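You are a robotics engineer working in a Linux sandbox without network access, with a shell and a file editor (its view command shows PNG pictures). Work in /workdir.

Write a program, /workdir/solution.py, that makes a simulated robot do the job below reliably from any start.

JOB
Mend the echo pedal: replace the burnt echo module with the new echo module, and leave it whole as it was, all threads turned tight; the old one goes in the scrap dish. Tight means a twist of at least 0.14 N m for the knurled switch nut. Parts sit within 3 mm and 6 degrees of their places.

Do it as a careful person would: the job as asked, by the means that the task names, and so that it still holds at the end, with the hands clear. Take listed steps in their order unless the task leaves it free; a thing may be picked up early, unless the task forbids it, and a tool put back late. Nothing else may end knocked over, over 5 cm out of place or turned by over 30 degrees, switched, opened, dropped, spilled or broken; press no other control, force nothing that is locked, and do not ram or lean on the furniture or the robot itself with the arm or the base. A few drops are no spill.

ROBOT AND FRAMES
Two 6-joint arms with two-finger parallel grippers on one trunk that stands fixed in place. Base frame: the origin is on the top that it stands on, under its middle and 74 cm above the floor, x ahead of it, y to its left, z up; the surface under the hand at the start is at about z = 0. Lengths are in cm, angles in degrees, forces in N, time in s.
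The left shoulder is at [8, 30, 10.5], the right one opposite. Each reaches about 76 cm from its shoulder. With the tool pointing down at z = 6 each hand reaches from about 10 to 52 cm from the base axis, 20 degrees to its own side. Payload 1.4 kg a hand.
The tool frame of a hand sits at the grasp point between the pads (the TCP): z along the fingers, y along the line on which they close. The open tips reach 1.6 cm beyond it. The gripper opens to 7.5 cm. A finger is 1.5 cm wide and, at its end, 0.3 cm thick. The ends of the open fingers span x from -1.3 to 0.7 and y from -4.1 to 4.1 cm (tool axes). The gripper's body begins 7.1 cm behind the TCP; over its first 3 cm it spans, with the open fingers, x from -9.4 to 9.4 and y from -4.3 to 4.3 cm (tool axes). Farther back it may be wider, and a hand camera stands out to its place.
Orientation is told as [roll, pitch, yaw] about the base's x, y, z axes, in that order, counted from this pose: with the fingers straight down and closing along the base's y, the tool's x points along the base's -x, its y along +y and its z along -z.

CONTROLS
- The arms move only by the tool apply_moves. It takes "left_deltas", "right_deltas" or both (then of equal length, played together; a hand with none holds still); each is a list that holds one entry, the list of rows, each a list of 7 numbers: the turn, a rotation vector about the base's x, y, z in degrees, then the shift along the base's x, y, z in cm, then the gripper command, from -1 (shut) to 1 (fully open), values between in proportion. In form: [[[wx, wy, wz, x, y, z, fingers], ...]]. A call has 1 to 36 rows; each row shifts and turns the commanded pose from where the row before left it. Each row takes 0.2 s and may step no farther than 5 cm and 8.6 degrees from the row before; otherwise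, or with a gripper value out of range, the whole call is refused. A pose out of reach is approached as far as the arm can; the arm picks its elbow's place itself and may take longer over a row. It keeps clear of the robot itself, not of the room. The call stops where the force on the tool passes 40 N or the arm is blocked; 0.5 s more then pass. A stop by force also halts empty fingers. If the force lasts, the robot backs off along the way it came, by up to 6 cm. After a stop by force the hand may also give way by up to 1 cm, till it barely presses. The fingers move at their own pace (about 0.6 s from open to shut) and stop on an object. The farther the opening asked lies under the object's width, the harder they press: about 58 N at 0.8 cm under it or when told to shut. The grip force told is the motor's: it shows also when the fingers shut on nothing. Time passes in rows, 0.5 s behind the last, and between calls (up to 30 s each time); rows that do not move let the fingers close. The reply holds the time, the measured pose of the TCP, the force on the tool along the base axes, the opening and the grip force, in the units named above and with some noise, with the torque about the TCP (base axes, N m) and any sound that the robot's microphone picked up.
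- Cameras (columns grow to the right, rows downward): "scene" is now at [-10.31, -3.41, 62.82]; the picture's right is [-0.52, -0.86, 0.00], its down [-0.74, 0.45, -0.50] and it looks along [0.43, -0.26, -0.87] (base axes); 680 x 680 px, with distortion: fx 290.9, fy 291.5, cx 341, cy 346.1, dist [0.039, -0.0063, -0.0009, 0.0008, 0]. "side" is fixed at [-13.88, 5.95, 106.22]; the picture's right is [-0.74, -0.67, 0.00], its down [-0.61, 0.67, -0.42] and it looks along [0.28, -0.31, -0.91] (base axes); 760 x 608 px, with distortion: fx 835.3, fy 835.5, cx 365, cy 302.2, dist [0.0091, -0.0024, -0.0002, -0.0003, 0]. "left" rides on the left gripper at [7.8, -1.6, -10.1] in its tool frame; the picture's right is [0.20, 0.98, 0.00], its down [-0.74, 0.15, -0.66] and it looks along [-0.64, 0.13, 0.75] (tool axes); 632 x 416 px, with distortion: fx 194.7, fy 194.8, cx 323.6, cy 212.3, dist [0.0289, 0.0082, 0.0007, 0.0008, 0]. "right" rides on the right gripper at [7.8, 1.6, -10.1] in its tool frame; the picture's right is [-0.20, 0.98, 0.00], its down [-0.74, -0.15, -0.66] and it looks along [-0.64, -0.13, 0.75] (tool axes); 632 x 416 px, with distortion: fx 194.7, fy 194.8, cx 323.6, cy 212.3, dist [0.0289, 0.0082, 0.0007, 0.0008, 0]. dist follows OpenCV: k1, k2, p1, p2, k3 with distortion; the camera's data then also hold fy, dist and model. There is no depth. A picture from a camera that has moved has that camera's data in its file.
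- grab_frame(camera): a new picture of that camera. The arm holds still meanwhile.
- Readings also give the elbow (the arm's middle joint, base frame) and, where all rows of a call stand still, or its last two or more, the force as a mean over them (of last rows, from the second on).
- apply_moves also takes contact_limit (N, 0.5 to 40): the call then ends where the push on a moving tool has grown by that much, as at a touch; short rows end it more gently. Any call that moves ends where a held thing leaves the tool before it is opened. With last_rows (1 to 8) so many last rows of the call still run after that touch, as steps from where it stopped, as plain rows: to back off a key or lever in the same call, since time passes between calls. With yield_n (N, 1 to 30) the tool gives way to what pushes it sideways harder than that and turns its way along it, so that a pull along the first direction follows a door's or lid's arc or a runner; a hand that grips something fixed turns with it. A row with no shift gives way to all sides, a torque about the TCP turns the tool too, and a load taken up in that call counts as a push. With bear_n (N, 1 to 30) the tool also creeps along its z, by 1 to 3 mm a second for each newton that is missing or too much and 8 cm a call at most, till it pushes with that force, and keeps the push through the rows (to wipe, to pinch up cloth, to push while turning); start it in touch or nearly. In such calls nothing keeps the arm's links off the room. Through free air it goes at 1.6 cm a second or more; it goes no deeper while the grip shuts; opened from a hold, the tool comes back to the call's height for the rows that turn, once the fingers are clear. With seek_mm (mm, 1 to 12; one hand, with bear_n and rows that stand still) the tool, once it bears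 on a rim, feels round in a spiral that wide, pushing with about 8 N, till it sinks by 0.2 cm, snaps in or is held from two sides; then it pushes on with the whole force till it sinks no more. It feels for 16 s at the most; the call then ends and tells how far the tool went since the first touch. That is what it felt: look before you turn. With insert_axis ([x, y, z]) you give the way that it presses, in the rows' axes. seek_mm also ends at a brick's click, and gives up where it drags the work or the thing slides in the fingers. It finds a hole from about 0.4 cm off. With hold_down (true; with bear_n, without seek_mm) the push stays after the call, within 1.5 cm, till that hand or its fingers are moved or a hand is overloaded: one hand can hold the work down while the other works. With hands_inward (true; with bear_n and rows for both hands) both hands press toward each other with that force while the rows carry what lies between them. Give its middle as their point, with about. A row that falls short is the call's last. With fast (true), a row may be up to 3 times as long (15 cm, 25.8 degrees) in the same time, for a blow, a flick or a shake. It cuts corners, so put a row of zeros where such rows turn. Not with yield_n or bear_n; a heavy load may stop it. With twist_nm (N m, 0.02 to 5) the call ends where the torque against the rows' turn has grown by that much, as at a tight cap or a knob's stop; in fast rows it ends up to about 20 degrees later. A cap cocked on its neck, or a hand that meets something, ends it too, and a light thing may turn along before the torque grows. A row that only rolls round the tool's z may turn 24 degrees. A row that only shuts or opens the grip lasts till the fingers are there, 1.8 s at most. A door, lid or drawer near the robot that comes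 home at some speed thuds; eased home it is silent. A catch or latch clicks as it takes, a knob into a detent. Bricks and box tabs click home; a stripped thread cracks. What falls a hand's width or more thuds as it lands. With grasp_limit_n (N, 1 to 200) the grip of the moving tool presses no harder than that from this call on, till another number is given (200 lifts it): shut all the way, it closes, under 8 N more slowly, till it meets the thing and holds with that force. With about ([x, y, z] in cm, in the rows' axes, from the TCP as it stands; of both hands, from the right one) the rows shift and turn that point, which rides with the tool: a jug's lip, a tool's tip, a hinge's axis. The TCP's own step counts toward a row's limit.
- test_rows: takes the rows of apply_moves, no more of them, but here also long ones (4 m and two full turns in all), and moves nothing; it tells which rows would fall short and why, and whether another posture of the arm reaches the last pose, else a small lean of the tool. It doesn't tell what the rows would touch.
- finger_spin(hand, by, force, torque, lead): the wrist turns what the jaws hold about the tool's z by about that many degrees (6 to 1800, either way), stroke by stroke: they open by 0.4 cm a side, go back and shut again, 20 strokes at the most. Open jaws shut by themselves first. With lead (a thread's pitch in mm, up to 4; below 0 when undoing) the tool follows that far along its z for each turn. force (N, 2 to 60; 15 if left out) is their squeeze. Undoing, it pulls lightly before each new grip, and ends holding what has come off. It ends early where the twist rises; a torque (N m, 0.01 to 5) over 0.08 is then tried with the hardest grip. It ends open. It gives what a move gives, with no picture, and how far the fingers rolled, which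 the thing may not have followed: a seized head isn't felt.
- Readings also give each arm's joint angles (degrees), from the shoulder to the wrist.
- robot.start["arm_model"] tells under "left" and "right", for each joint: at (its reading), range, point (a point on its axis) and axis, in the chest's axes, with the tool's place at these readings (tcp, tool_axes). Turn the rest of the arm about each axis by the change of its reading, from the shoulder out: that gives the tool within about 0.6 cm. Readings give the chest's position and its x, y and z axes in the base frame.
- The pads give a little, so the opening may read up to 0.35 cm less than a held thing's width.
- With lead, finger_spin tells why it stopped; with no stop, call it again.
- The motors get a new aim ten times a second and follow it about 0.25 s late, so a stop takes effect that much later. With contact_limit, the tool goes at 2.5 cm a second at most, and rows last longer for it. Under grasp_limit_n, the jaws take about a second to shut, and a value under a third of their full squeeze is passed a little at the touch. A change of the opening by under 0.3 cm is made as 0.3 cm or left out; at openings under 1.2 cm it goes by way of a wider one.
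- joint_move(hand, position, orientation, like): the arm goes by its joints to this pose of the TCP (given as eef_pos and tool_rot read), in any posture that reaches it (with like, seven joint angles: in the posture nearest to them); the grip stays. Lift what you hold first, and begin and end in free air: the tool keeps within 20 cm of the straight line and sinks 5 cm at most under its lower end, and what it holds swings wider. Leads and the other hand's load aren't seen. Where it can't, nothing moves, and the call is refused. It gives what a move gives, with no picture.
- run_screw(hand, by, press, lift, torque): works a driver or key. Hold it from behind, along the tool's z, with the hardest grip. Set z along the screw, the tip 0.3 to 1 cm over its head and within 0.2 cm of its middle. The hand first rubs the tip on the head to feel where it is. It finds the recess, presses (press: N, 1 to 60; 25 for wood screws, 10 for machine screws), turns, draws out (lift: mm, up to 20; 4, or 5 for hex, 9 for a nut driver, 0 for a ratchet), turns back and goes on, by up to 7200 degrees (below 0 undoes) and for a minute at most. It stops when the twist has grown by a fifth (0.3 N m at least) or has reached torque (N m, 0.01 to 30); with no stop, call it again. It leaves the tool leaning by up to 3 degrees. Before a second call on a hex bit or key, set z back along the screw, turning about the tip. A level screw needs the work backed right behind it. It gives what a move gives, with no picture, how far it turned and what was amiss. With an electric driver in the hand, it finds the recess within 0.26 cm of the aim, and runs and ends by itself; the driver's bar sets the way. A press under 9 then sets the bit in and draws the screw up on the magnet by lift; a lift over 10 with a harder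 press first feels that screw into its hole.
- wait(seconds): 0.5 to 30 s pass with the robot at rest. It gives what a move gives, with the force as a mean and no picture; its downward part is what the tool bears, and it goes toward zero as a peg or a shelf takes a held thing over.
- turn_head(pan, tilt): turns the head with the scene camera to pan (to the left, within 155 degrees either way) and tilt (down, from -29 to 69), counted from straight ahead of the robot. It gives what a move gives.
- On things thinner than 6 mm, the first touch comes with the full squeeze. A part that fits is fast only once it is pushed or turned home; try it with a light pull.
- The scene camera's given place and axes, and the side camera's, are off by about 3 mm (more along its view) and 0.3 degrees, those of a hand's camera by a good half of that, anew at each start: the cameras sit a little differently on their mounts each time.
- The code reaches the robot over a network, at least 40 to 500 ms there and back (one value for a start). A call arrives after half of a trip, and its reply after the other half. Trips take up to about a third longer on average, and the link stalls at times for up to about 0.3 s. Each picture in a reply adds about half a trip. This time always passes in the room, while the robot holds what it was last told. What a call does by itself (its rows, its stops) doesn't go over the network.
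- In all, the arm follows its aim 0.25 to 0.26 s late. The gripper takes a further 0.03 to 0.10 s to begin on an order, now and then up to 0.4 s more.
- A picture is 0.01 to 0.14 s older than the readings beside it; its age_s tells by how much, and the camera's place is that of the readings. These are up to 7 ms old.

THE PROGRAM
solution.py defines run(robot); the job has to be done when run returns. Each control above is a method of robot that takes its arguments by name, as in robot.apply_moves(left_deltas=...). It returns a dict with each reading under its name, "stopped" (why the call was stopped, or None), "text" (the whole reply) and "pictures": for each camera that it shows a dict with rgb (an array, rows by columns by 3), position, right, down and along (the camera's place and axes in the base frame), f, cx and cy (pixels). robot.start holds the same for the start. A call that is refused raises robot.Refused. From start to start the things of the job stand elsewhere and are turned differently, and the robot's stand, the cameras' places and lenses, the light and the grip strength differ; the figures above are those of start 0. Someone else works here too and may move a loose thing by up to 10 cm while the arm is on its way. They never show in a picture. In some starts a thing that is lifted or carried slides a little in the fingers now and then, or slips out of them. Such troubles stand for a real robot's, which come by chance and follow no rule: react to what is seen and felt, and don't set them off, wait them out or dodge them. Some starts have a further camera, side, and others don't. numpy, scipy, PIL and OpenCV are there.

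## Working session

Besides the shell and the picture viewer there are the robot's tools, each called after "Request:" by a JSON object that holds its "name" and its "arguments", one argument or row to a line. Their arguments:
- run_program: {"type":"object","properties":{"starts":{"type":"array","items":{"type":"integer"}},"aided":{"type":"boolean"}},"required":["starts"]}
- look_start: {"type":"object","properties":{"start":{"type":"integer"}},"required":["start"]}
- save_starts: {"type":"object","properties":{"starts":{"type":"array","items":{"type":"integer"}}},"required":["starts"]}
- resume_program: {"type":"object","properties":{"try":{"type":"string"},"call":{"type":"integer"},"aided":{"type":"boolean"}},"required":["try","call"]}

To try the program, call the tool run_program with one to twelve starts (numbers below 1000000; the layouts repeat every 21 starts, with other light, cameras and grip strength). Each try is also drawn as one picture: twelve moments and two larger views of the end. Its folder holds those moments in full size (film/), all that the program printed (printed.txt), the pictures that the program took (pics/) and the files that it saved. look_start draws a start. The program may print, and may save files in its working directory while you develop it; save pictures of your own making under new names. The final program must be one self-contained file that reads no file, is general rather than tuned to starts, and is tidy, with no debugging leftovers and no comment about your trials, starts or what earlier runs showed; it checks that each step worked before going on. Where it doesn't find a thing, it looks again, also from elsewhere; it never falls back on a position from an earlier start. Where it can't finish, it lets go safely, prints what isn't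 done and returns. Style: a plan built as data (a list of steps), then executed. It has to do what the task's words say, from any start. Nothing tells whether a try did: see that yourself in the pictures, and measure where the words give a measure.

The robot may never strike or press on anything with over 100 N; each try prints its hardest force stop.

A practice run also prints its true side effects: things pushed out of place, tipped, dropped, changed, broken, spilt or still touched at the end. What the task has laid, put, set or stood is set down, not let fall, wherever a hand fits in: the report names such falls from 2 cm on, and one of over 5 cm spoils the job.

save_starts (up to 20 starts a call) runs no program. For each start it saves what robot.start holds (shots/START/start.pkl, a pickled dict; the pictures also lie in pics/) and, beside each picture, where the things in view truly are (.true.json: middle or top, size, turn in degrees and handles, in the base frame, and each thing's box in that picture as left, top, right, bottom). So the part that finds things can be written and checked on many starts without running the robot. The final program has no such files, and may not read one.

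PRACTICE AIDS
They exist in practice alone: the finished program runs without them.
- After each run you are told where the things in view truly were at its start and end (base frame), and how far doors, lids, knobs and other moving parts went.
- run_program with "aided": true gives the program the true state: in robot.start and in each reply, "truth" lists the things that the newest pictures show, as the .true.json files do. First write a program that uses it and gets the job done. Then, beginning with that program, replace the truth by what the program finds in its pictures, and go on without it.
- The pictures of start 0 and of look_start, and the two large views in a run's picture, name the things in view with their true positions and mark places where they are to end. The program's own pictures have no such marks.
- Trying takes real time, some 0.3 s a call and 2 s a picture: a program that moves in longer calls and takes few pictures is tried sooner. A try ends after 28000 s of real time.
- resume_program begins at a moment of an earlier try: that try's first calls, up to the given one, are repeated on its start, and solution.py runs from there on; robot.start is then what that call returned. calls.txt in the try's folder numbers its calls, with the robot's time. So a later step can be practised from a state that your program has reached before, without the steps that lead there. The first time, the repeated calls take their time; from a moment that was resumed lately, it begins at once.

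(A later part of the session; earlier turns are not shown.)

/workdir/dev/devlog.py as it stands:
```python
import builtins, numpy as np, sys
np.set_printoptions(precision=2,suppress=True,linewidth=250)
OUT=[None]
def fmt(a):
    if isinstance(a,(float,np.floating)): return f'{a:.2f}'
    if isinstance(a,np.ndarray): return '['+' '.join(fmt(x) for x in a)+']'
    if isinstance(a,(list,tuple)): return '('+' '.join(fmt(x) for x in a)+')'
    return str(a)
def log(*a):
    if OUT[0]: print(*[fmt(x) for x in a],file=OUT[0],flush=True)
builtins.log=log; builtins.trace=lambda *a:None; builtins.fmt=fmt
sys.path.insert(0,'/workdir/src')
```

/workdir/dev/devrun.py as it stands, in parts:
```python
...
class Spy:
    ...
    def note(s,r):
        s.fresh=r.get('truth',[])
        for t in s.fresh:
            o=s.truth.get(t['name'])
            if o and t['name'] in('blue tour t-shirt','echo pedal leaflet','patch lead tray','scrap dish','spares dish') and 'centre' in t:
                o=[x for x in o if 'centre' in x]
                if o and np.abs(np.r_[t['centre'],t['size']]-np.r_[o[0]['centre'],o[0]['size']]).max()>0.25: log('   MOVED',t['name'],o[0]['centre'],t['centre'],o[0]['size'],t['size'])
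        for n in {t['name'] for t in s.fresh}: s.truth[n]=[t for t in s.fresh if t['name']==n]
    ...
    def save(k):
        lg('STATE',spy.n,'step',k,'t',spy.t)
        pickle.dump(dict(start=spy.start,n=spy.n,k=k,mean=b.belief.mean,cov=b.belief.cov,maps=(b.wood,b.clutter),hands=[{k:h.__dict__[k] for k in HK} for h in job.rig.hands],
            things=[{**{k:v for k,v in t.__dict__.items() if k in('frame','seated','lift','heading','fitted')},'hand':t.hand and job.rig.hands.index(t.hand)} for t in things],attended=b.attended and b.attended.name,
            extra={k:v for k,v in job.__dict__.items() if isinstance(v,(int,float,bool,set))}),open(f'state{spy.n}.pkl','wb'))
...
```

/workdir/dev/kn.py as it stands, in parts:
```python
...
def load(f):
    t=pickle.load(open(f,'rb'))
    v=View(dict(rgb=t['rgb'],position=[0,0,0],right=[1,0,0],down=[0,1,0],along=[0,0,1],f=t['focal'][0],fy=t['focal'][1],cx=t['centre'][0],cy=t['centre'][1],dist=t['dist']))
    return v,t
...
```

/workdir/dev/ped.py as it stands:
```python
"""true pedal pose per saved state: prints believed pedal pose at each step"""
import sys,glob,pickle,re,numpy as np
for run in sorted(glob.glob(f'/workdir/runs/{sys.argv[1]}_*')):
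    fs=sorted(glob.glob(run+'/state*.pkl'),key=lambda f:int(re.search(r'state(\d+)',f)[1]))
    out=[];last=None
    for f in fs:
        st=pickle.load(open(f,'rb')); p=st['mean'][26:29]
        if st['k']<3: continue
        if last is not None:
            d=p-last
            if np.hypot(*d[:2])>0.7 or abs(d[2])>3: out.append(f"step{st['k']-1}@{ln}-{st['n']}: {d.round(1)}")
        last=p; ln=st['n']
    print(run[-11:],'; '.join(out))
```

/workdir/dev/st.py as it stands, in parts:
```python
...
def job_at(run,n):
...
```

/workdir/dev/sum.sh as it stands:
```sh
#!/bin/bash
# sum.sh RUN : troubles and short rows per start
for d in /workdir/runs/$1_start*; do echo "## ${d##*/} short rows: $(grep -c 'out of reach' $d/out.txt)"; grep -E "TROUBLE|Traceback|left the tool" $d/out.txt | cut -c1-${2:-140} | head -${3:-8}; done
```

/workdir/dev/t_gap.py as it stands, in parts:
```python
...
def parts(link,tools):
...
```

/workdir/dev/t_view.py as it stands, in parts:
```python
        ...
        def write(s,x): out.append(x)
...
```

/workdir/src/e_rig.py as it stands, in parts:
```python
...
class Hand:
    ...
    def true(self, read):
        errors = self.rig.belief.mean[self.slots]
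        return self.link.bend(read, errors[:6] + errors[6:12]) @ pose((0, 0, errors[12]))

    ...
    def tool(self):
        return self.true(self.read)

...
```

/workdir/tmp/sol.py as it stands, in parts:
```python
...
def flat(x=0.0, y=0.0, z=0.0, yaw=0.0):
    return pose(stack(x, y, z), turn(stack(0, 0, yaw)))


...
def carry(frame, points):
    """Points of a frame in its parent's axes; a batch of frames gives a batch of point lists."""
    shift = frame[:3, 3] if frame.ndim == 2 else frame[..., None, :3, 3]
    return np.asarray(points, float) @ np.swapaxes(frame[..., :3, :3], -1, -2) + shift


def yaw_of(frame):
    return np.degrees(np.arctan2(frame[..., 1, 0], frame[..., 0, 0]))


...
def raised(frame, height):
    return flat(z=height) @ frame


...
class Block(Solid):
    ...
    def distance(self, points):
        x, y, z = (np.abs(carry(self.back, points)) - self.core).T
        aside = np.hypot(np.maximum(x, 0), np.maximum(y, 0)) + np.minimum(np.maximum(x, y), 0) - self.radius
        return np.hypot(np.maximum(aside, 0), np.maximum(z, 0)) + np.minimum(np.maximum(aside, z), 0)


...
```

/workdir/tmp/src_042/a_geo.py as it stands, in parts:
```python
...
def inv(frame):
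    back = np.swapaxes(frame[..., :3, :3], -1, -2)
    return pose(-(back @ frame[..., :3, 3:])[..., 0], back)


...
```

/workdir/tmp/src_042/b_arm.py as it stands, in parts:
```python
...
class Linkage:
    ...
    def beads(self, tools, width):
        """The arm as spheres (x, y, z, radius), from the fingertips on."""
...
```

```bash
cd /workdir; python - <<'EOF'
s=open('dev/devrun.py').read()
s=s.replace("if o and np.abs(np.r_[t['centre'],t['size']]-np.r_[o[0]['centre'],o[0]['size']]).max()>0.25: log('   MOVED',t['name'],o[0]['centre'],t['centre'],o[0]['size'],t['size'])",
"if o and np.abs(np.array(t['centre'])-o[0]['centre']).max()>0.25: log('   MOVED',t['name'],o[0]['centre'],t['centre'])")
open('dev/devrun.py','w').write(s)
import json,glob
for f in glob.glob('shots/19/pics/*.true.json')+glob.glob('shots/19/*.true.json'):
    d=json.load(open(f)); d=d if isinstance(d,list) else d.get('things',d)
    for t in d:
        if 'shirt' in t['name']: print(t)
EOF
python -c "import solution"; rm -rf runs/043_start*/tr; df -h /workdir | tail -1
```

```text
{'name': 'blue tour t-shirt', 'centre': [34.1, -38.7, 4.6], 'corners': [[44.3, -29.1, 1.5], [24.6, -30.6, 0.5], [22.4, -43.2, 1.0], [42.7, -47.3, 6.8]], 'top_z': 14.1, 'own_corners': [[38.4, -28.8, 0.2], [36.5, -32.0, 0.2], [30.2, -29.0, 3.1], [31.5, -29.1, 0.4]], 'lies_open': 0.12, 'neck': [32.0, -44.5, 7.9], 'box': [684, 521, 762, 594]}
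{'name': 'blue tour t-shirt', 'centre': [34.1, -38.7, 4.6], 'corners': [[44.3, -29.1, 1.5], [24.6, -30.6, 0.5], [22.4, -43.2, 1.0], [42.7, -47.3, 6.8]], 'top_z': 14.1, 'own_corners': [[38.4, -28.8, 0.2], [36.5, -32.0, 0.2], [30.2, -29.0, 3.1], [31.5, -29.1, 0.4]], 'lies_open': 0.12, 'neck': [32.0, -44.5, 7.9], 'box': [489, 301, 577, 391]}
{'name': 'blue tour t-shirt', 'centre': [34.1, -38.7, 4.6], 'corners': [[44.3, -29.1, 1.5], [24.6, -30.6, 0.5], [22.4, -43.2, 1.0], [42.7, -47.3, 6.8]], 'top_z': 14.1, 'own_corners': [[38.4, -28.8, 0.2], [36.5, -32.0, 0.2], [30.2, -29.0, 3.1], [31.5, -29.1, 0.4]], 'lies_open': 0.12, 'neck': [32.0, -44.5, 7.9], 'box': [-40, -32, 340, 245]}
{'name': 'blue tour t-shirt', 'centre': [34.1, -38.7, 4.6], 'corners': [[44.3, -29.1, 1.5], [24.6, -30.6, 0.5], [22.4, -43.2, 1.0], [42.7, -47.3, 6.8]], 'top_z': 14.1, 'own_corners': [[38.4, -28.8, 0.2], [36.5, -32.0, 0.2], [30.2, -29.0, 3.1], [31.5, -29.1, 0.4]], 'lies_open': 0.12, 'neck': [32.0, -44.5, 7.9]}
/dev/vda        252G   16G   66G  20% /
```

Request:
{"name": "run_program", "arguments": {
  "starts": [13,14,17,40,42,43,46,48],
  "aided": true
}}

```text
start 13: the program ran to its end; ended at 1675 s after 1023 calls; force stops 0; side effects: none; picture: runs/044_start13/film.png
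truly, at the start (base frame, cm): echo pedal base middle [14.9, -8.5, 2.7], turned -108.0 degrees; echo pedal cover middle [14.9, -8.5, 2.2], turned -108.0 degrees; new echo module middle [18.7, 19.8, 1.3], turned -87.0 degrees; knurled switch nut middle [13.0, -14.5, 4.1], turned -108.0 degrees; pedal knob middle [16.8, -2.6, 4.6], turned -108.0 degrees; pedal knob middle [15.8, -5.7, 4.6], turned -108.0 degrees; pedal knob middle [14.9, -8.7, 4.6], turned -108.0 degrees; scrap dish top [21.5, -31.8, 0.4], turned -108.0 degrees; power plug middle [46.7, 41.6, 0.9], turned -90.0 degrees; patch lead middle [34.7, 43.7, 0.7]; power plug middle [46.7, 45.6, 0.9], turned -90.0 degrees; patch plug middle [24.8, 41.6, 1.1], turned -90.0 degrees; scrap dish middle [21.5, -31.8, 0.7], turned -108.0 degrees; power plug middle [46.7, 48.8, 0.9], turned -90.0 degrees; patch plug middle [24.8, 45.6, 1.1], turned -90.0 degrees; patch lead middle [34.7, 50.9, 0.7]
truly, at the end (base frame, cm): echo pedal base middle [13.8, -8.5, 2.7], turned -105.0 degrees; echo pedal cover middle [13.7, -8.4, 2.1], turned -105.0 degrees; new echo module middle [13.0, -11.5, 2.1], turned -106.0 degrees; knurled switch nut middle [12.1, -14.6, 4.1], turned -124.0 degrees; pedal knob middle [15.4, -2.5, 4.6], turned -104.0 degrees; pedal knob middle [14.6, -5.6, 4.6], turned -108.0 degrees; pedal knob middle [13.7, -8.7, 4.6], turned -107.0 degrees; burnt echo module middle [21.2, -32.0, 1.3], turned 13.0 degrees; scrap dish top [21.5, -31.8, 0.4], turned -108.0 degrees; patch plug middle [24.8, 45.6, 1.1], turned -90.0 degrees; patch plug middle [24.8, 41.6, 1.1], turned -90.0 degrees; patch plug middle [24.8, 48.8, 1.1], turned -90.0 degrees; patch plug middle [24.8, 52.8, 1.1], turned -90.0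 degrees; patch plug middle [24.8, 56.0, 1.1], turned -90.0 degrees; patch lead tray middle [31.2, 50.8, 0.5], turned -90.0 degrees; scrap dish middle [21.5, -31.8, 0.7], turned -108.0 degrees
screw_on: the right hand did not get to its goal
done 1674.9

start 14: the program ran to its end; ended at 1570 s after 892 calls; force stops 0; side effects: none; picture: runs/044_start14/film.png
truly, at the start (base frame, cm): echo pedal base middle [21.3, -21.4, 2.7], turned -77.0 degrees; echo pedal cover middle [21.3, -21.4, 2.2], turned -77.0 degrees; new echo module middle [15.5, 0.6, 1.3], turned -106.0 degrees; knurled switch nut middle [22.7, -27.5, 4.1], turned -77.0 degrees; pedal knob middle [19.9, -15.3, 4.6], turned -77.0 degrees; pedal knob middle [20.6, -18.5, 4.6], turned -77.0 degrees; pedal knob middle [21.4, -21.6, 4.6], turned -77.0 degrees; scrap dish top [13.8, -46.8, 0.4], turned -100.0 degrees; patch lead middle [34.7, 30.9, 0.7]; power plug middle [46.7, 28.8, 0.9], turned -90.0 degrees; power plug middle [46.7, 32.8, 0.9], turned -90.0 degrees; power plug middle [46.7, 25.6, 0.9], turned -90.0 degrees; patch lead middle [34.7, 23.7, 0.7]; power plug middle [46.7, 36.0, 0.9], turned -90.0 degrees; patch lead tray middle [31.2, 30.8, 0.5], turned -90.0 degrees; patch lead middle [34.7, 38.1, 0.7]
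truly, at the end (base frame, cm): echo pedal base middle [21.8, -21.7, 2.7], turned -70.0 degrees; echo pedal cover middle [21.8, -21.7, 2.1], turned -70.0 degrees; new echo module middle [22.8, -24.6, 2.1], turned -71.0 degrees; knurled switch nut middle [23.9, -27.6, 4.1], turned -50.0 degrees; pedal knob middle [19.7, -15.9, 4.6], turned -71.0 degrees; pedal knob middle [20.8, -18.9, 4.6], turned -72.0 degrees; pedal knob middle [21.9, -21.9, 4.6], turned -69.0 degrees; burnt echo module middle [13.5, -46.9, 1.3], turned 37.0 degrees; scrap dish top [13.7, -46.9, 0.4], turned -100.0 degrees; patch plug middle [24.8, 40.0, 1.1], turned -90.0 degrees; scrap dish middle [13.7, -46.9, 0.7], turned -100.0 degrees; patch plug middle [24.8, 36.0, 1.1], turned -90.0 degrees; patch plug middle [24.8, 32.8, 1.1], turned -90.0 degrees; patch plug middle [24.8, 28.8, 1.1], turned -90.0 degrees; patch lead middle [34.7, 38.1, 0.7]; patch lead tray middle [31.2, 30.8, 0.5], turned -90.0 degrees
plug_in: the knob 1 is not where it was
done 1570.0

start 17: the program ran to its end; ended at 1793 s after 1110 calls; force stops 0; side effects: none; picture: runs/044_start17/film.png
truly, at the start (base frame, cm): echo pedal base middle [15.2, -11.1, 2.7], turned -129.0 degrees; echo pedal cover middle [15.2, -11.1, 2.2], turned -129.0 degrees; new echo module middle [15.9, 8.7, 1.3], turned -104.0 degrees; knurled switch nut middle [11.2, -16.0, 4.1], turned -129.0 degrees; pedal knob middle [19.1, -6.3, 4.6], turned -129.0 degrees; pedal knob middle [17.1, -8.8, 4.6], turned -129.0 degrees; pedal knob middle [15.1, -11.2, 4.6], turned -129.0 degrees; scrap dish top [21.4, -41.8, 0.4], turned -76.0 degrees; patch lead middle [34.7, 33.7, 0.7]; power plug middle [46.7, 31.6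, 0.9], turned -90.0 degrees; power plug middle [46.7, 35.6, 0.9], turned -90.0 degrees; power plug middle [46.7, 38.8, 0.9], turned -90.0 degrees; patch lead middle [34.7, 40.9, 0.7]; patch plug middle [24.8, 31.6, 1.1], turned -90.0 degrees; patch lead tray middle [31.2, 40.8, 0.5], turned -90.0 degrees; power plug middle [46.7, 42.8, 0.9], turned -90.0 degrees
truly, at the end (base frame, cm): echo pedal base middle [14.8, -11.3, 2.7], turned -128.0 degrees; echo pedal cover middle [14.8, -11.2, 2.2], turned -128.0 degrees; new echo module middle [12.9, -13.7, 2.1], turned -127.0 degrees; knurled switch nut middle [10.9, -16.2, 4.1], turned 106.0 degrees; pedal knob middle [18.6, -6.4, 4.6], turned -128.0 degrees; pedal knob middle [16.7, -8.9, 4.6], turned -129.0 degrees; pedal knob middle [14.7, -11.4, 4.6], turned -128.0 degrees; burnt echo module middle [21.3, -41.7, 1.3], turned 18.0 degrees; scrap dish top [21.4, -41.8, 0.4], turned -76.0 degrees; patch plug middle [24.8, 42.8, 1.1], turned -90.0 degrees; patch plug middle [24.8, 46.0, 1.1], turned -90.0 degrees; scrap dish middle [21.4, -41.8, 0.7], turned -76.0 degrees; patch plug middle [24.8, 38.8, 1.1], turned -90.0 degrees; patch plug middle [24.8, 50.0, 1.1], turned -90.0 degrees; patch plug middle [24.8, 35.6, 1.1], turned -90.0 degrees; patch lead tray middle [31.2, 40.8, 0.5], turned -90.0 degrees
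plug_in: the knob 3 does not stand right on its seat
done 1792.8

start 40: the program ran to its end; ended at 1307 s after 866 calls; force stops 0; side effects: none; picture: runs/044_start40/film.png
truly, at the start (base frame, cm): echo pedal base middle [23.9, 11.0, 2.7], turned -80.0 degrees; echo pedal cover middle [23.9, 11.0, 2.2], turned -80.0 degrees; new echo module middle [18.2, 40.7, 1.3], turned -99.0 degrees; knurled switch nut middle [24.9, 4.7, 4.1], turned -80.0 degrees; pedal knob middle [22.8, 17.1, 4.6], turned -80.0 degrees; pedal knob middle [23.4, 13.9, 4.6], turned -80.0 degrees; pedal knob middle [23.9, 10.8, 4.6], turned -80.0 degrees; scrap dish top [16.5, -7.6, 0.4], turned -67.0 degrees; blue tour t-shirt middle [34.1, -38.7, 4.6], its own corners (two of the hem, then the upper outer ends) [[38.4, -28.8, 0.2], [36.5, -32.0, 0.2], [30.2, -29.0, 3.1], [31.5, -29.1, 0.4]], the middle of its top edge [32.0, -44.5, 7.9], 12% lying open; echo pedal leaflet middle [42.4, 22.7, 13.3], turned -89.0 degrees; spares dish middle [18.6, 40.6, 0.7], turned -99.0 degrees; masking tape roll middle [68.0, -23.0, 1.0], turned -90.0 degrees; scrap dish middle [16.5, -7.6, 0.7], turned -67.0 degrees; copper wire spool middle [69.5, -44.0, 2.5], turned -70.0 degrees; patch plug middle [24.8, 61.6, 1.1], turned -90.0 degrees; patch lead middle [34.7, 63.7, 0.7]
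truly, at the end (base frame, cm): echo pedal base middle [24.6, 10.7, 2.7], turned -80.0 degrees; echo pedal cover middle [24.6, 10.6, 2.1], turned -80.0 degrees; new echo module middle [25.1, 7.6, 2.1], turned -80.0 degrees; knurled switch nut middle [25.7, 4.5, 4.1], turned -120.0 degrees; pedal knob middle [23.5, 16.8, 4.6], turned -79.0 degrees; pedal knob middle [24.0, 13.6, 4.6], turned -79.0 degrees; pedal knob middle [24.6, 10.5, 4.6], turned -82.0 degrees; burnt echo module middle [16.4, -7.4, 1.3], turned -54.0 degrees; scrap dish top [16.5, -7.6, 0.4], turned -67.0 degrees; spares dish middle [18.6, 40.6, 0.7], turned -99.0 degrees; blue tour t-shirt middle [34.1, -38.8, 4.4], its own corners (two of the hem, then the upper outer ends) [[38.4, -28.8, 0.2], [36.5, -32.0, 0.2], [30.2, -29.0, 3.1], [31.5, -29.1, 0.4]], the middle of its top edge [31.8, -45.4, 6.8], 13% lying open; patch lead middle [34.7, 63.7, 0.7]; patch lead tray middle [31.2, 70.8, 0.5], turned -90.0 degrees; echo pedal leaflet middle [42.4, 22.7, 13.3], turned -89.0 degrees; power plug middle [46.7, 61.6, 0.9], turned -90.0 degrees; power plug middle [46.7, 65.6, 0.9], turned -90.0 degrees
plug_in: the new module has been moved
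done 1307.4

start 42: the program ran to its end; ended at 1613 s after 885 calls; force stops 0; side effects: none; picture: runs/044_start42/film.png
truly, at the start (base frame, cm): echo pedal base middle [23.1, -24.9, 2.7], turned -75.0 degrees; echo pedal cover middle [23.1, -24.9, 2.2], turned -75.0 degrees; new echo module middle [13.5, -3.0, 1.3], turned -99.0 degrees; knurled switch nut middle [24.7, -31.0, 4.1], turned -75.0 degrees; pedal knob middle [21.5, -18.9, 4.6], turned -75.0 degrees; pedal knob middle [22.3, -22.0, 4.6], turned -75.0 degrees; pedal knob middle [23.1, -25.1, 4.6], turned -75.0 degrees; scrap dish top [14.4, -46.0, 0.4], turned -113.0 degrees; patch lead middle [34.7, 30.9, 0.7]; power plug middle [46.7, 28.8, 0.9], turned -90.0 degrees; power plug middle [46.7, 32.8, 0.9], turned -90.0 degrees; power plug middle [46.7, 25.6, 0.9], turned -90.0 degrees; patch lead middle [34.7, 23.7, 0.7]; patch lead tray middle [31.2, 30.8, 0.5], turned -90.0 degrees; power plug middle [46.7, 36.0, 0.9], turned -90.0 degrees; patch lead middle [34.7, 38.1, 0.7]
truly, at the end (base frame, cm): echo pedal base middle [23.0, -25.0, 2.7], turned -76.0 degrees; echo pedal cover middle [23.1, -25.1, 2.1], turned -76.0 degrees; new echo module middle [23.8, -28.0, 2.1], turned -76.0 degrees; knurled switch nut middle [24.6, -31.1, 4.1], turned -125.0 degrees; pedal knob middle [21.5, -19.0, 4.6], turned -76.0 degrees; pedal knob middle [22.3, -22.1, 4.6], turned -76.0 degrees; pedal knob middle [23.1, -25.2, 4.6], turned -76.0 degrees; burnt echo module middle [14.4, -46.3, 1.3], turned 24.0 degrees; scrap dish top [14.2, -46.1, 0.4], turned -113.0 degrees; patch plug middle [24.8, 40.0, 1.1], turned -90.0 degrees; scrap dish middle [14.2, -46.1, 0.7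], turned -113.0 degrees; patch plug middle [24.8, 36.0, 1.1], turned -90.0 degrees; patch plug middle [24.8, 32.8, 1.1], turned -90.0 degrees; patch lead middle [34.7, 38.1, 0.7]; patch plug middle [24.8, 28.8, 1.1], turned -90.0 degrees; patch lead tray middle [31.2, 30.8, 0.5], turned -90.0 degrees
unscrew: the left hand was stopped in row 11 (left hand): the arm was blocked (hand on something outside); the commanded pose is now the measured one
plug_in: the new module has been moved
screw_on: the left hand was stopped in row 11 (left hand): the arm was blocked (hand on something outside); the commanded pose is now the measured one
plug_in: the knob 1 is not where it was
done 1613.2

start 43: the program ran to its end; ended at 1593 s after 1038 calls; force stops 0; side effects: none; picture: runs/044_start43/film.png
truly, at the start (base frame, cm): echo pedal base middle [13.1, -10.9, 2.7], turned -133.0 degrees; echo pedal cover middle [13.1, -10.9, 2.2], turned -133.0 degrees; new echo module middle [15.5, 9.5, 1.3], turned -96.0 degrees; knurled switch nut middle [8.8, -15.4, 4.1], turned -133.0 degrees; pedal knob middle [17.4, -6.4, 4.6], turned -133.0 degrees; pedal knob middle [15.2, -8.7, 4.6], turned -133.0 degrees; pedal knob middle [13.0, -11.0, 4.6], turned -133.0 degrees; scrap dish top [20.9, -41.7, 0.4], turned -111.0 degrees; patch lead middle [34.7, 33.7, 0.7]; power plug middle [46.7, 31.6, 0.9], turned -90.0 degrees; echo pedal leaflet middle [43.3, -24.4, 13.3], turned -76.0 degrees; power plug middle [46.7, 35.6, 0.9], turned -90.0 degrees; power plug middle [46.7, 38.8, 0.9], turned -90.0 degrees; patch lead middle [34.7, 40.9, 0.7]; patch plug middle [24.8, 31.6, 1.1], turned -90.0 degrees; patch lead tray middle [31.2, 40.8, 0.5], turned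 -90.0 degrees
truly, at the end (base frame, cm): echo pedal base middle [13.2, -11.2, 2.7], turned -137.0 degrees; echo pedal cover middle [13.2, -11.1, 2.1], turned -137.0 degrees; new echo module middle [10.9, -13.3, 2.1], turned -137.0 degrees; knurled switch nut middle [8.6, -15.5, 4.1], turned 176.0 degrees; pedal knob middle [17.7, -7.0, 4.6], turned -137.0 degrees; pedal knob middle [15.4, -9.2, 4.6], turned -137.0 degrees; pedal knob middle [13.1, -11.4, 4.6], turned -138.0 degrees; burnt echo module middle [20.9, -41.9, 1.3], turned -161.0 degrees; scrap dish top [20.9, -41.7, 0.4], turned -111.0 degrees; patch plug middle [24.8, 46.0, 1.1], turned -90.0 degrees; patch plug middle [24.8, 42.8, 1.1], turned -90.0 degrees; scrap dish middle [20.9, -41.7, 0.7], turned -111.0 degrees; patch plug middle [24.8, 50.0, 1.1], turned -90.0 degrees; patch plug middle [24.8, 38.8, 1.1], turned -90.0 degrees; patch plug middle [24.8, 35.6, 1.1], turned -90.0 degrees; patch lead tray middle [31.2, 40.8, 0.5], turned -90.0 degrees
screw_on: the right hand did not get to its goal
done 1593.0

start 46: the program ran to its end; ended at 1552 s after 900 calls; force stops 0; side effects: none; picture: runs/044_start46/film.png
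truly, at the start (base frame, cm): echo pedal base middle [23.4, -19.7, 2.7], turned -61.0 degrees; echo pedal cover middle [23.4, -19.7, 2.2], turned -61.0 degrees; new echo module middle [16.4, 6.5, 1.3], turned -92.0 degrees; knurled switch nut middle [26.4, -25.3, 4.1], turned -61.0 degrees; pedal knob middle [20.4, -14.3, 4.6], turned -61.0 degrees; pedal knob middle [21.9, -17.1, 4.6], turned -61.0 degrees; pedal knob middle [23.5, -19.9, 4.6], turned -61.0 degrees; scrap dish top [19.5, -40.4, 0.4], turned -82.0 degrees; patch lead middle [34.7, 33.7, 0.7]; power plug middle [46.7, 31.6, 0.9], turned -90.0 degrees; power plug middle [46.7, 35.6, 0.9], turned -90.0 degrees; power plug middle [46.7, 38.8, 0.9], turned -90.0 degrees; patch lead middle [34.7, 40.9, 0.7]; patch plug middle [24.8, 31.6, 1.1], turned -90.0 degrees; patch lead tray middle [31.2, 40.8, 0.5], turned -90.0 degrees; power plug middle [46.7, 42.8, 0.9], turned -90.0 degrees
truly, at the end (base frame, cm): echo pedal base middle [24.1, -19.8, 2.7], turned -57.0 degrees; echo pedal cover middle [24.2, -19.9, 2.1], turned -57.0 degrees; knurled switch nut middle [27.6, -25.1, 4.1], turned 2.0 degrees; pedal knob middle [20.7, -14.7, 4.6], turned -55.0 degrees; pedal knob middle [22.5, -17.3, 4.6], turned -57.0 degrees; pedal knob middle [24.2, -20.0, 4.6], turned -56.0 degrees; burnt echo module middle [19.8, -40.6, 1.3], turned 52.0 degrees; scrap dish top [19.5, -40.4, 0.4], turned -82.0 degrees; patch plug middle [24.8, 46.0, 1.1], turned -90.0 degrees; patch plug middle [24.8, 42.8, 1.1], turned -90.0 degrees; patch plug middle [24.8, 50.0, 1.1], turned -90.0 degrees; scrap dish middle [19.5, -40.4, 0.7], turned -82.0 degrees; patch plug middle [24.8, 38.8, 1.1], turned -90.0 degrees;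 patch plug middle [24.8, 35.6, 1.1], turned -90.0 degrees; patch lead tray middle [31.2, 40.8, 0.5], turned -90.0 degrees; patch lead middle [34.7, 48.1, 0.7]
plug_in: the knob 1 is not where it was
done 1552.0

start 48: the program ran to its end; ended at 1296 s after 840 calls; force stops 1, the hardest at 40 N; side effects: none; picture: runs/044_start48/film.png
truly, at the start (base frame, cm): echo pedal base middle [23.1, 2.2, 2.7], turned -120.0 degrees; echo pedal cover middle [23.1, 2.2, 2.2], turned -120.0 degrees; new echo module middle [16.6, 18.2, 1.3], turned -97.0 degrees; knurled switch nut middle [20.0, -3.3, 4.1], turned -120.0 degrees; pedal knob middle [26.2, 7.6, 4.6], turned -120.0 degrees; pedal knob middle [24.6, 4.8, 4.6], turned -120.0 degrees; pedal knob middle [23.0, 2.0, 4.6], turned -120.0 degrees; scrap dish top [21.7, -32.8, 0.4], turned -83.0 degrees; scrap dish middle [21.7, -32.8, 0.7], turned -83.0 degrees; power plug middle [46.7, 41.6, 0.9], turned -90.0 degrees; patch lead middle [34.7, 43.7, 0.7]; power plug middle [46.7, 45.6, 0.9], turned -90.0 degrees; patch plug middle [24.8, 41.6, 1.1], turned -90.0 degrees; echo pedal leaflet middle [42.6, -10.8, 13.3], turned -90.0 degrees; power plug middle [46.7, 48.8, 0.9], turned -90.0 degrees; patch plug middle [24.8, 45.6, 1.1], turned -90.0 degrees
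truly, at the end (base frame, cm): echo pedal base middle [23.2, 2.2, 2.7], turned -121.0 degrees; echo pedal cover middle [23.2, 2.1, 2.1], turned -120.0 degrees; new echo module middle [21.6, -0.4, 2.1], turned -121.0 degrees; knurled switch nut middle [20.0, -3.2, 4.1], turned -146.0 degrees; pedal knob middle [26.3, 7.6, 4.6], turned -118.0 degrees; pedal knob middle [24.7, 4.8, 4.6], turned -121.0 degrees; pedal knob middle [23.1, 2.1, 4.6], turned -120.0 degrees; burnt echo module middle [21.7, -32.4, 1.3], turned 172.0 degrees; scrap dish top [21.7, -32.7, 0.4], turned -83.0 degrees; patch plug middle [24.8, 45.6, 1.1], turned -90.0 degrees; patch plug middle [24.8, 48.8, 1.1], turned -90.0 degrees; patch plug middle [24.8, 41.6, 1.1], turned -90.0 degrees; patch plug middle [24.8, 52.8, 1.1], turned -90.0 degrees; patch plug middle [24.8, 56.0, 1.1], turned -90.0 degrees; patch lead tray middle [31.2, 50.8, 0.5], turned -90.0 degrees; scrap dish middle [21.7, -32.7, 0.7], turned -83.0 degrees
pull_off: the right hand was stopped in row 8 (left hand): the force on the tool passed its limit at 40 N (the readings are from after the stop); the commanded pose is now the measured one
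done 1295.6
```

```bash
cd /workdir; dev/sum.sh 044 150 8; grep -H MOVED runs/044_*/out.txt | cut -c1-170 | head -20; python dev/ped.py 044 2>&1 | cut -c1-200 | head -20
```

```text
## 044_start13 short rows: 1
783 TROUBLE screw_on the right hand did not get to its goal
## 044_start14 short rows: 1
740 TROUBLE plug_in the knob 1 is not where it was
## 044_start17 short rows: 1
1032 TROUBLE plug_in the knob 3 does not stand right on its seat
## 044_start40 short rows: 2
410 TROUBLE plug_in the new module has been moved
## 044_start42 short rows: 0
184 TROUBLE unscrew the left hand was stopped in row 11 (left hand): the arm was blocked (hand on something outside); the commanded pose is now the me
402 TROUBLE plug_in the new module has been moved
682 TROUBLE screw_on the left hand was stopped in row 11 (left hand): the arm was blocked (hand on something outside); the commanded pose is now the m
735 TROUBLE plug_in the knob 1 is not where it was
## 044_start43 short rows: 2
688 TROUBLE screw_on the right hand did not get to its goal
## 044_start46 short rows: 1
727 TROUBLE plug_in the knob 1 is not where it was
## 044_start48 short rows: 1
373 TROUBLE pull_off the right hand was stopped in row 8 (left hand): the force on the tool passed its limit at 40 N (the readings are from after the 
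runs/044_start46/out.txt:362    MOVED echo pedal leaflet (43.70 -11.00 13.30) (44.00 -9.20 13.30)
044_start13 step6@160-390: [-0.3  0.  -3. ]; step11@566-859: [-1.  -0.3  5.9]
044_start14 step6@168-373: [0.9 0.1 5.2]
044_start17 
044_start40 
044_start42 
044_start43 step5@120-162: [ 0.2 -0.5 -3.7]
044_start46 step6@174-341: [1.  0.4 6.1]
044_start48 
```

```bash
cd /workdir; cat dev/w.sh; echo ---42; dev/w.sh 044_42 166 192 "measure|gauge" 210; echo ---48; dev/w.sh 044_48 360 380 "measure|gauge" 210
```

```text
#!/bin/bash
# w.sh RUN_START from to [exclude] [width]
f=/workdir/runs/${1%_*}_start${1#*_}/out.txt
awk -v a=$2 -v b=$3 '$1>=a && $1<=b' $f | grep -v -E " (${4:-route|STATE|mount|settled}) " | sed 's/abs err.*//; s/\(measure .*\]\) \[.*/\1/' | cut -c1-${5:-170}
---42
166 pointer 0.20 -1.50 0 0.74
168 settled left [0.08 -0.07 0.01 0.04 -0.01 0.16] lag [-0.43 -0.12 0.97 -1.26 1.56 -0.29]
169 touch left [0.04 -0.12 0.47 -0.32 -0.04 0.04] [0.80 -1.90 2.40]
169 set down knob 1 [-0.04 -0.05 0.15 -0.36 -0.04 -0.12]
173 pointer 0.41 0.50 0 0.97
173 STATE 173 step 6 t 331.90
173 == unscrew nut park nut
173 best right [-35.84 160.00 -7.10 0.82 -6.67 -24.74 -92.87] 4.36
173 route left [5.23 0.00 0.00 0.00] [0.00 0.00]
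177 settled left [-0.04 0.01 -0.01 0.08 0.04 0.09] lag [0.82 0.16 0.29 -0.18 -1.64 0.54]
182 settled left [-0.07 -0.10 0.22 -0.29 -0.01 -0.01] lag [0.33 -0.35 0.62 -0.62 -1.06 0.40]
183 touch left [-0.04 -0.23 0.62 -0.77 -0.22 -0.04] [0.90 -1.80 5.50]
184    !! apply_moves (stopped in row 11 (left hand): the arm was blocked (hand on something outside); the commanded pose is now the measured one)
184 TROUBLE unscrew the left hand was stopped in row 11 (left hand): the arm was blocked (hand on something outside); the commanded pose is now the measured one
185 best right [21.79 159.96 -7.10 -0.06 -4.85 -25.48 92.97] 4.42
185 route left [7.23 0.00 0.00 0.00] [0.00 0.00]
191 settled left [-0.08 0.07 -0.05 0.15 -0.04 -0.23] lag [1.21 5.18 -11.48 9.83 -2.32 2.79]
---48
363 settled right [0.04 0.04 0.10 0.26 -0.24 -0.02] lag [0.91 -0.54 -0.09 0.08 -1.34 2.08]
368 settled right [0.20 -0.04 0.02 0.22 -0.07 -0.33] lag [0.79 -0.69 -0.11 0.01 -1.58 2.12]
371 settled right [-0.01 0.03 0.01 0.24 -0.17 -0.02] lag [0.62 -1.01 0.39 -0.41 -1.47 2.09]
372 shut burnt module 2.09 2.20
373    !! apply_moves (heard: pop stopped in row 8 (left hand): the force on the tool passed its limit at 40 N (the readings are from after the stop); the commanded pose is now the measured one)
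373 TROUBLE pull_off the right hand was stopped in row 8 (left hand): the force on the tool passed its limit at 40 N (the readings are from after the stop); the commanded pose is now the measured one
374 lift test 1.65
375 pedal lift 1.65 0.75 [3.06 0.39 0.01]
375 ease right [-0.08 -0.18 -0.36 -0.57 0.65 -0.09]
378 place burnt module [22.63 -33.15] 168.68 0.11 1329
378 place burnt module [22.52 -33.08] 173.44 0.10 1329
378 route left [7.90 -1.37 -10.13 -0.50] [0.00 0.79]
380 route right [8.07 0.00 0.00 0.00] [0.00 0.00]
```

```bash
cd /workdir; echo ---46; dev/w.sh 044_46 341 364 "measure|gauge" 200; echo; grep -n "leaflet" runs/044_start46/out.txt | cut -c1-150; grep -o '"name": "echo pedal leaflet"[^}]*' -r runs/044_start46/pics/*.json 2>/dev/null | head -3; ls runs/044_start46 | head -30; ls runs/044_start46/pics | head
```

```text
---46
341 STATE 341 step 7 t 641.40
341 == lift_off cover park cover
341 best right [0.00 153.51 -6.65 1.29] 4.40
341 route right [7.95 0.00 0.00 0.00] [0.00 0.00]
346 settled right [-0.01 -0.08 -0.05 -0.24 -0.17 -0.14] lag [-0.65 -0.13 0.06 0.07 1.53 -0.39]
351 settled right [0.06 0.14 0.08 0.13 -0.14 0.13] lag [-0.80 0.15 -0.69 0.45 1.49 -0.38]
354 settled right [-0.04 -0.01 0.03 -0.03 -0.11 0.10] lag [-0.64 -0.26 -0.42 0.50 1.31 -0.36]
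355 shut cover 5.78 5.80
357 settled right [-0.02 -0.01 0.07 -0.03 0.22 -0.09] lag [-0.60 -0.63 -0.59 0.54 1.43 -0.36]
359 settled right [-0.09 -0.01 0.00 -0.19 0.23 -0.07] lag [-0.59 -0.30 -0.95 0.89 1.39 -0.12]
361 settled right [0.10 0.04 0.12 0.19 -0.24 0.18] lag [-0.69 -0.66 -0.79 0.50 1.42 -0.30]
361 place cover [28.07 -1.41] -95.98 3.79 26
361 route right [9.99 0.00 0.00 0.00] [0.00 0.00]
362    MOVED echo pedal leaflet (43.70 -11.00 13.30) (44.00 -9.20 13.30)

3:2 leaflet 0.98 246.00 [44.32 -10.49 -0.44]
318:362    MOVED echo pedal leaflet (43.70 -11.00 13.30) (44.00 -9.20 13.30)
calls.txt
film
film.png
out.txt
pics
printed.txt
solution.py
state0.pkl
state124.pkl
state16.pkl
state174.pkl
state25.pkl
state341.pkl
state35.pkl
state371.pkl
state414.pkl
state468.pkl
state511.pkl
state721.pkl
state791.pkl
state80.pkl
state844.pkl
state898.pkl
state900.pkl
tr
000_left.json
000_left.png
000_right.json
000_right.png
000_scene.json
000_scene.png
000_side.json
000_side.png
002_scene.json
002_scene.png
```

```bash
cd /workdir; sed -n '355,368p' runs/044_start46/calls.txt | cut -c1-220; dev/w.sh 044_46 361 372 "gauge" 200; ls runs/044_start46/pics | grep png | awk -F_ '$1>330 && $1<372' | tr '\n' ' '; cat dev/st.py; cat dev/sub.py | head -40
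```

```text
355 664.3 s apply_moves
356 665.3 s apply_moves
357 666.3 s apply_moves
358 667.6 s apply_moves
359 668.6 s apply_moves
360 670.2 s apply_moves
361 671.2 s apply_moves
362 674.5 s apply_moves
363 674.8 s grab_frame
364 676.2 s apply_moves
365 677.2 s apply_moves
366 679.1 s apply_moves
367 680.3 s apply_moves
368 681.7 s apply_moves
361 settled right [0.10 0.04 0.12 0.19 -0.24 0.18] lag [-0.69 -0.66 -0.79 0.50 1.42 -0.30]
361 place cover [28.07 -1.41] -95.98 3.79 26
361 route right [9.99 0.00 0.00 0.00] [0.00 0.00]
362    MOVED echo pedal leaflet (43.70 -11.00 13.30) (44.00 -9.20 13.30)
363 measure right cover 0.99 186 1.35 [-0.12 0.01 0.00 0.14 0.05 0.48]
365 settled right [0.03 0.02 -0.07 0.13 -0.20 -0.08] lag [0.23 -1.29 1.63 -2.12 0.12 0.74]
366 touch right [0.16 0.11 0.23 0.38 -0.41 -0.26] [-1.10 -0.90 1.90]
367 touch right [0.11 0.25 0.54 0.68 -0.62 -0.09] [1.80 0.10 3.70]
367 set down cover [0.10 0.24 0.00 0.52 -0.44 -0.00]
371 measure right cover 0.99 244 1.20 [0.06 0.07 0.02 0.18 0.54 -0.12]
371 STATE 371 step 8 t 685.00
371 == pull_off burnt module discard burnt module
371 best right [17.89 13.54 -2.75 1.46 -17.83 -22.04 73.58] 7.75
371 route right [6.08 0.00 0.00 0.00] [0.00 0.35]
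331_right.png 340_right.png 342_right.png 348_right.png 351_right.png 359_right.png 361_right.png 367_right.png """load a saved state into a Job without a robot"""
import sys,pickle,builtins; sys.path[:0]=['/workdir/dev','/workdir/src']
import devlog, devrun, numpy as np, os
from devlog import fmt
import i_run as M
from i_run import *
class R:
    class Refused(Exception): pass
def job_at(run,n):
    f=f'/workdir/runs/{run.replace("_","_start")}/state{n}.pkl'; st=pickle.load(open(f,'rb')); r=R(); r.start=st['start']
    os.makedirs('/workdir/tmp/w',exist_ok=True); os.chdir('/workdir/tmp/w')
    job,k=devrun.setup(r,M,f); os.chdir('/workdir')
    for h,d in zip(job.rig.hands,st['hands']): h.__dict__.update(d)
    job.bench.belief.mean,job.bench.belief.cov=st['mean'],st['cov']
    builtins.log=lambda *a: print(*[fmt(x) for x in a])
    builtins.trace=lambda *a:None
    return job
def sub(path, old, new):
    path='/workdir/src/'+path if '/' not in path else path
    s=open(path).read(); assert s.count(old)==1,(path,s.count(old),old); open(path,'w').write(s.replace(old,new))
def between(path, a, b, new):
    path='/workdir/src/'+path if '/' not in path else path
    s=open(path).read(); assert s.count(a)==1,(path,s.count(a),a); i=s.index(a); j=s.index(b,i+1) if b else len(s); open(path,'w').write(s[:i]+new+s[j:])
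```

```bash
cd /workdir; python - <<'EOF'
from PIL import Image
fs=['342_right','359_right','361_right','367_right']
ims=[Image.open(f'runs/044_start46/pics/{f}.png').convert('RGB') for f in fs]
W=Image.new('RGB',(632*2,416*2))
for k,i in enumerate(ims): W.paste(i,(632*(k%2),416*(k//2)))
W.save('tmp/v.png')
EOF
ls runs/044_start46/tr | awk -F_ '$1>340 && $1<372' | tr '\n' ' '
```

```text
0341_nut.pkl 0343_pedal.pkl 0347_pedal.pkl 0352_pedal.pkl 0363_cover.pkl 0371_cover.pkl 
```

View /workdir/tmp/v.png

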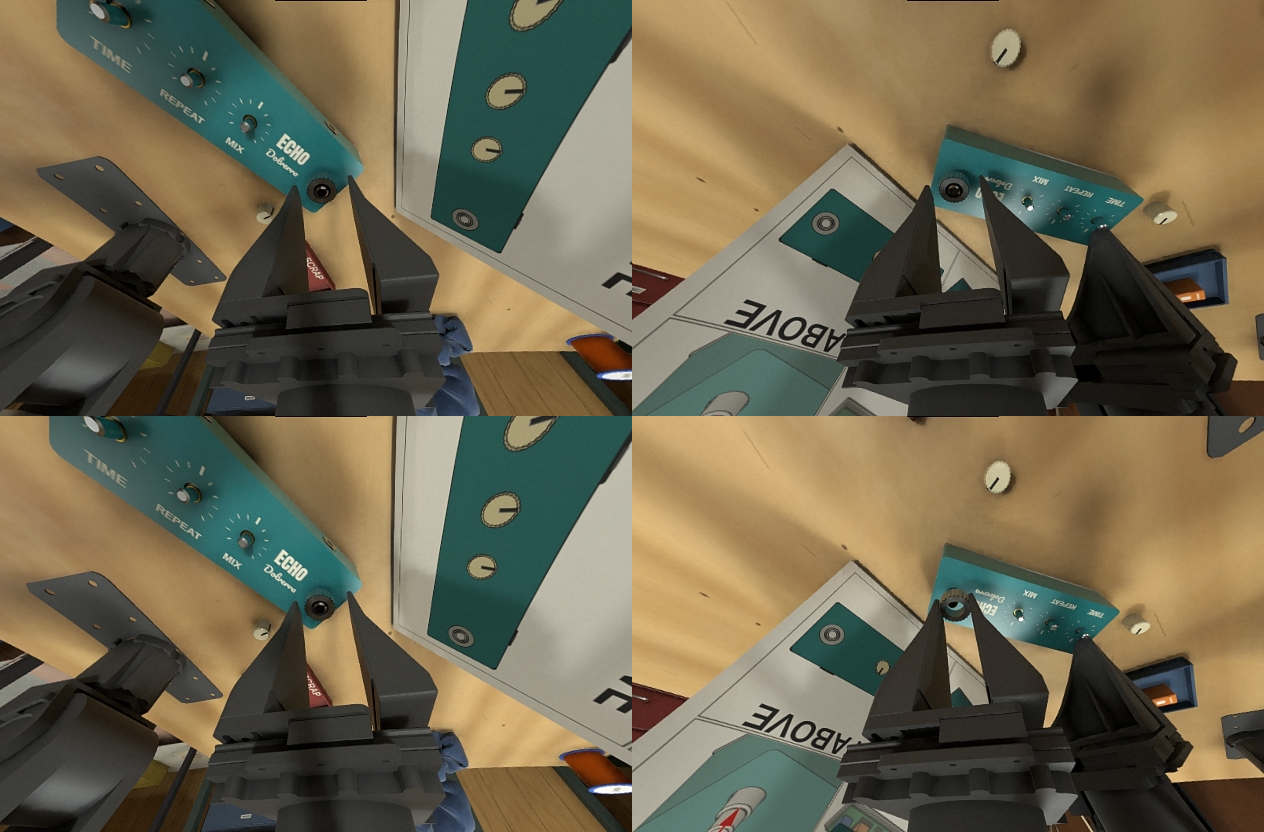

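```bash
cd /workdir; export OMP_NUM_THREADS=1; cat src/b_arm.py | sed -n 1,137p | grep -n -A32 "def beads\|^SLIM\|^BEADS\|^HAND" | head -90; cat > tmp/l1.py <<'EOF'
import sys; sys.path.insert(0,'/workdir/dev')
from st import *
job=job_at('044_46',371); b=job.bench; h=job.rig.hands[1]
print(b.leaflet.frame[:3,3], yaw_of(b.leaflet.frame))
cov=b.parts['cover']; print(cov.frame[:3,3], yaw_of(cov.frame), h.tool[:3,3], yaw_of(h.tool))
L=flat(43.7,-11,0,-90); blk=b.leaflet.blocks[0]
for dz in (-3.5,0,3,5):
    be=h.link.beads(raised(h.tool,dz),5.8); d=blk.distance(carry(inv(L),be[:,:3]))-be[:,3]; k=d.argmin(); print(dz,k,d[k],be[k])
EOF
python tmp/l1.py
```

```text
15:SLIM_BEADS = 22
16-HULL_TRIM = np.repeat([0.15, -0.45, 0.5, -0.45, 0.6, -0.4], [SLIM_BEADS, 6, 5, 15, 4, 10])
17-MAST_BEADS = [(0, 0, 2.4, 6.2)] + [(3.1 - 0.35 * z, 0, z, 2.7) for z in range(7, 40, 3)]
18-JOINT_STIFFNESS = np.array([80.0, 80.0, 80.0, 10.0, 10.0, 10.0])
19-
20-
21-class Linkage:
22-    """Closed-form postures of one arm, with the link lengths of the robot's own model."""
23-
24-    def __init__(self, model, chest):
25-        used = [0, 1, 3, 4, 5, 6]
26-        points = carry(chest, np.array(model["point"])[used])
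27-        axes = unit(np.array(model["axis"])[used] @ chest[:3, :3].T)
28-        tool = chest @ pose(model["tcp"], Rotation.from_matrix(np.array(model["tool_axes"]).T).as_matrix())
29-        cross = points[5] + axes[5] * dot(points[4] - points[5], axes[5])
30-        self.base = np.r_[points[0, :2], points[1, 2]]
31-        self.outward = np.sign(self.base[1])
32-        self.stand = np.array(MAST_BEADS + [(self.base[0] + 0.4, side * self.base[1] + y, 3.0, 4.0)
33-                                            for side in (1, -1) for y in (-7.6, -3.8, 0, 3.8, 7.6)])
34-        self.lead = norm(points[1, :2] - points[0, :2])
35-        self.upper, self.fore, self.drop = norm(np.diff([*points[1:4], cross], axis=0), 1)
36-        self.cross = carry(inv(tool), cross)
37-        at = np.array(model["at"])[used]
38-        self.zero = np.zeros(6)
39-        self.zero[1:4] = at[1:4] - self.posture(tool)["q"][1:4]
40-        self.range = np.array(model["range"])[used]
41-        self.range[[0, 4]] -= np.array([np.mean(self.range[0]), 90.0])[:, None]
42-
43-    def posture(self, tools):
44-        """Joint angles, joint places and the reach left over (cm) for tool poses of any batch shape."""
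45-        x, z = tools[..., :3, 0], tools[..., :3, 2]
46-        cross = tools[..., :3, :3] @ self.cross + tools[..., :3, 3]
47-        out = unit((cross - self.base) * [1, 1, 0])
--
86:    def beads(self, tools, width):
87-        """The arm as spheres (x, y, z, radius), from the fingertips on."""
88-        joints = self.posture(tools)
89-        fingers = np.array([(x, sign * y, z, r) for x, y, z, r in FINGER_BEADS for sign in (1, -1)])
90-        fingers = fingers + np.multiply.outer(width / 2, np.sign(fingers) * [0, 1, 0, 0])
91-        camera = [(x, -0.205 * x * self.outward, z, r) for x, z, r in CAMERA_BEADS]
92-        beads = [placed(tools, fingers), placed(tools, np.array(BODY_BEADS + camera))]
93-        for a, b, count, radius in LINK_BEADS:
94-            share = np.linspace(0, 1, count, endpoint=False)[:, None]
95-            places = joints[a][..., None, :] * (1 - share) + joints[b][..., None, :] * share
96-            beads.append(stack(*np.moveaxis(places, -1, 0), radius))
97-        return np.concatenate(beads, -2)
98-
99-    def hull(self, tools, width):
100-        """The spheres by which the robot keeps its commands clear of itself."""
101-        return self.beads(tools, width) + np.outer(HULL_TRIM, [0, 0, 0, 1])
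102-
103-    def freedom(self, tools):
104-        """How far (about degrees) the arm is from the end of a joint or of its reach, and from the robot's body."""
105-        joints, hull = self.posture(tools), self.hull(tools, 3.0)
106-        ends = np.minimum(joints["q"] - self.range[:, 0], self.range[:, 1] - joints["q"])
107-        shoulder, upper = joints["shoulder"], joints["elbow"] - joints["shoulder"]
108-        own = [(shoulder, 5.3), (0.35 * shoulder + 0.65 * self.base - 4.3 * UP, 5.3)]
109-        own += [(shoulder + share * upper, 4.4) for share in (0.2, 0.4, 0.6)]
110-        own = np.stack([stack(*np.moveaxis(place, -1, 0), radius) for place, radius in own], -2)
111-        body = np.minimum(bead_gap(hull[..., 20:-10, :], own), bead_gap(hull[..., :-4, :], self.stand))
112-        return np.minimum(np.minimum(ends.min(-1), 6 * joints["spare"] - 3), 6 * body)
113-
114-    def coordinates(self, tool):
115-        """Place, lean and spin of the tool; blending these never turns the wrist through its stop."""
116-        axis = np.cross(-UP, tool[:3, 2])
117-        lean = unit(axis) * np.degrees(np.arctan2(norm(axis), -tool[2, 2]))
118-        heading = self.posture(tool)["q"][0]
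[ 44.32 -10.49   0.  ] -90.33866881458798
[28.09 -1.39 -0.  ] -96.03502576994893 [27.73 -3.06  6.08] -96.42639099099402
-3.5 3 2.711466750823929 [30.77 -2.96  1.25  0.27]
0 3 4.442441999633415 [30.77 -2.96  4.75  0.27]
3 3 5.9333638827160815 [30.77 -2.96  7.75  0.27]
5 3 6.9273118047711915 [30.77 -2.96  9.75  0.27]
```

```bash
cd /workdir; python - <<'EOF'
import pickle,sys
sys.path[:0]=['dev','src']
from PIL import Image
fs=['0343_pedal','0352_pedal','0363_cover','0371_cover']
import i_run
W=Image.new('RGB',(632*2,416*2))
for k,f in enumerate(fs): W.paste(Image.fromarray(pickle.load(open(f'runs/044_start46/tr/{f}.pkl','rb'))['rgb']),(632*(k%2),416*(k//2)))
W.save('tmp/v.png')
EOF
```

```text
(no output)
```

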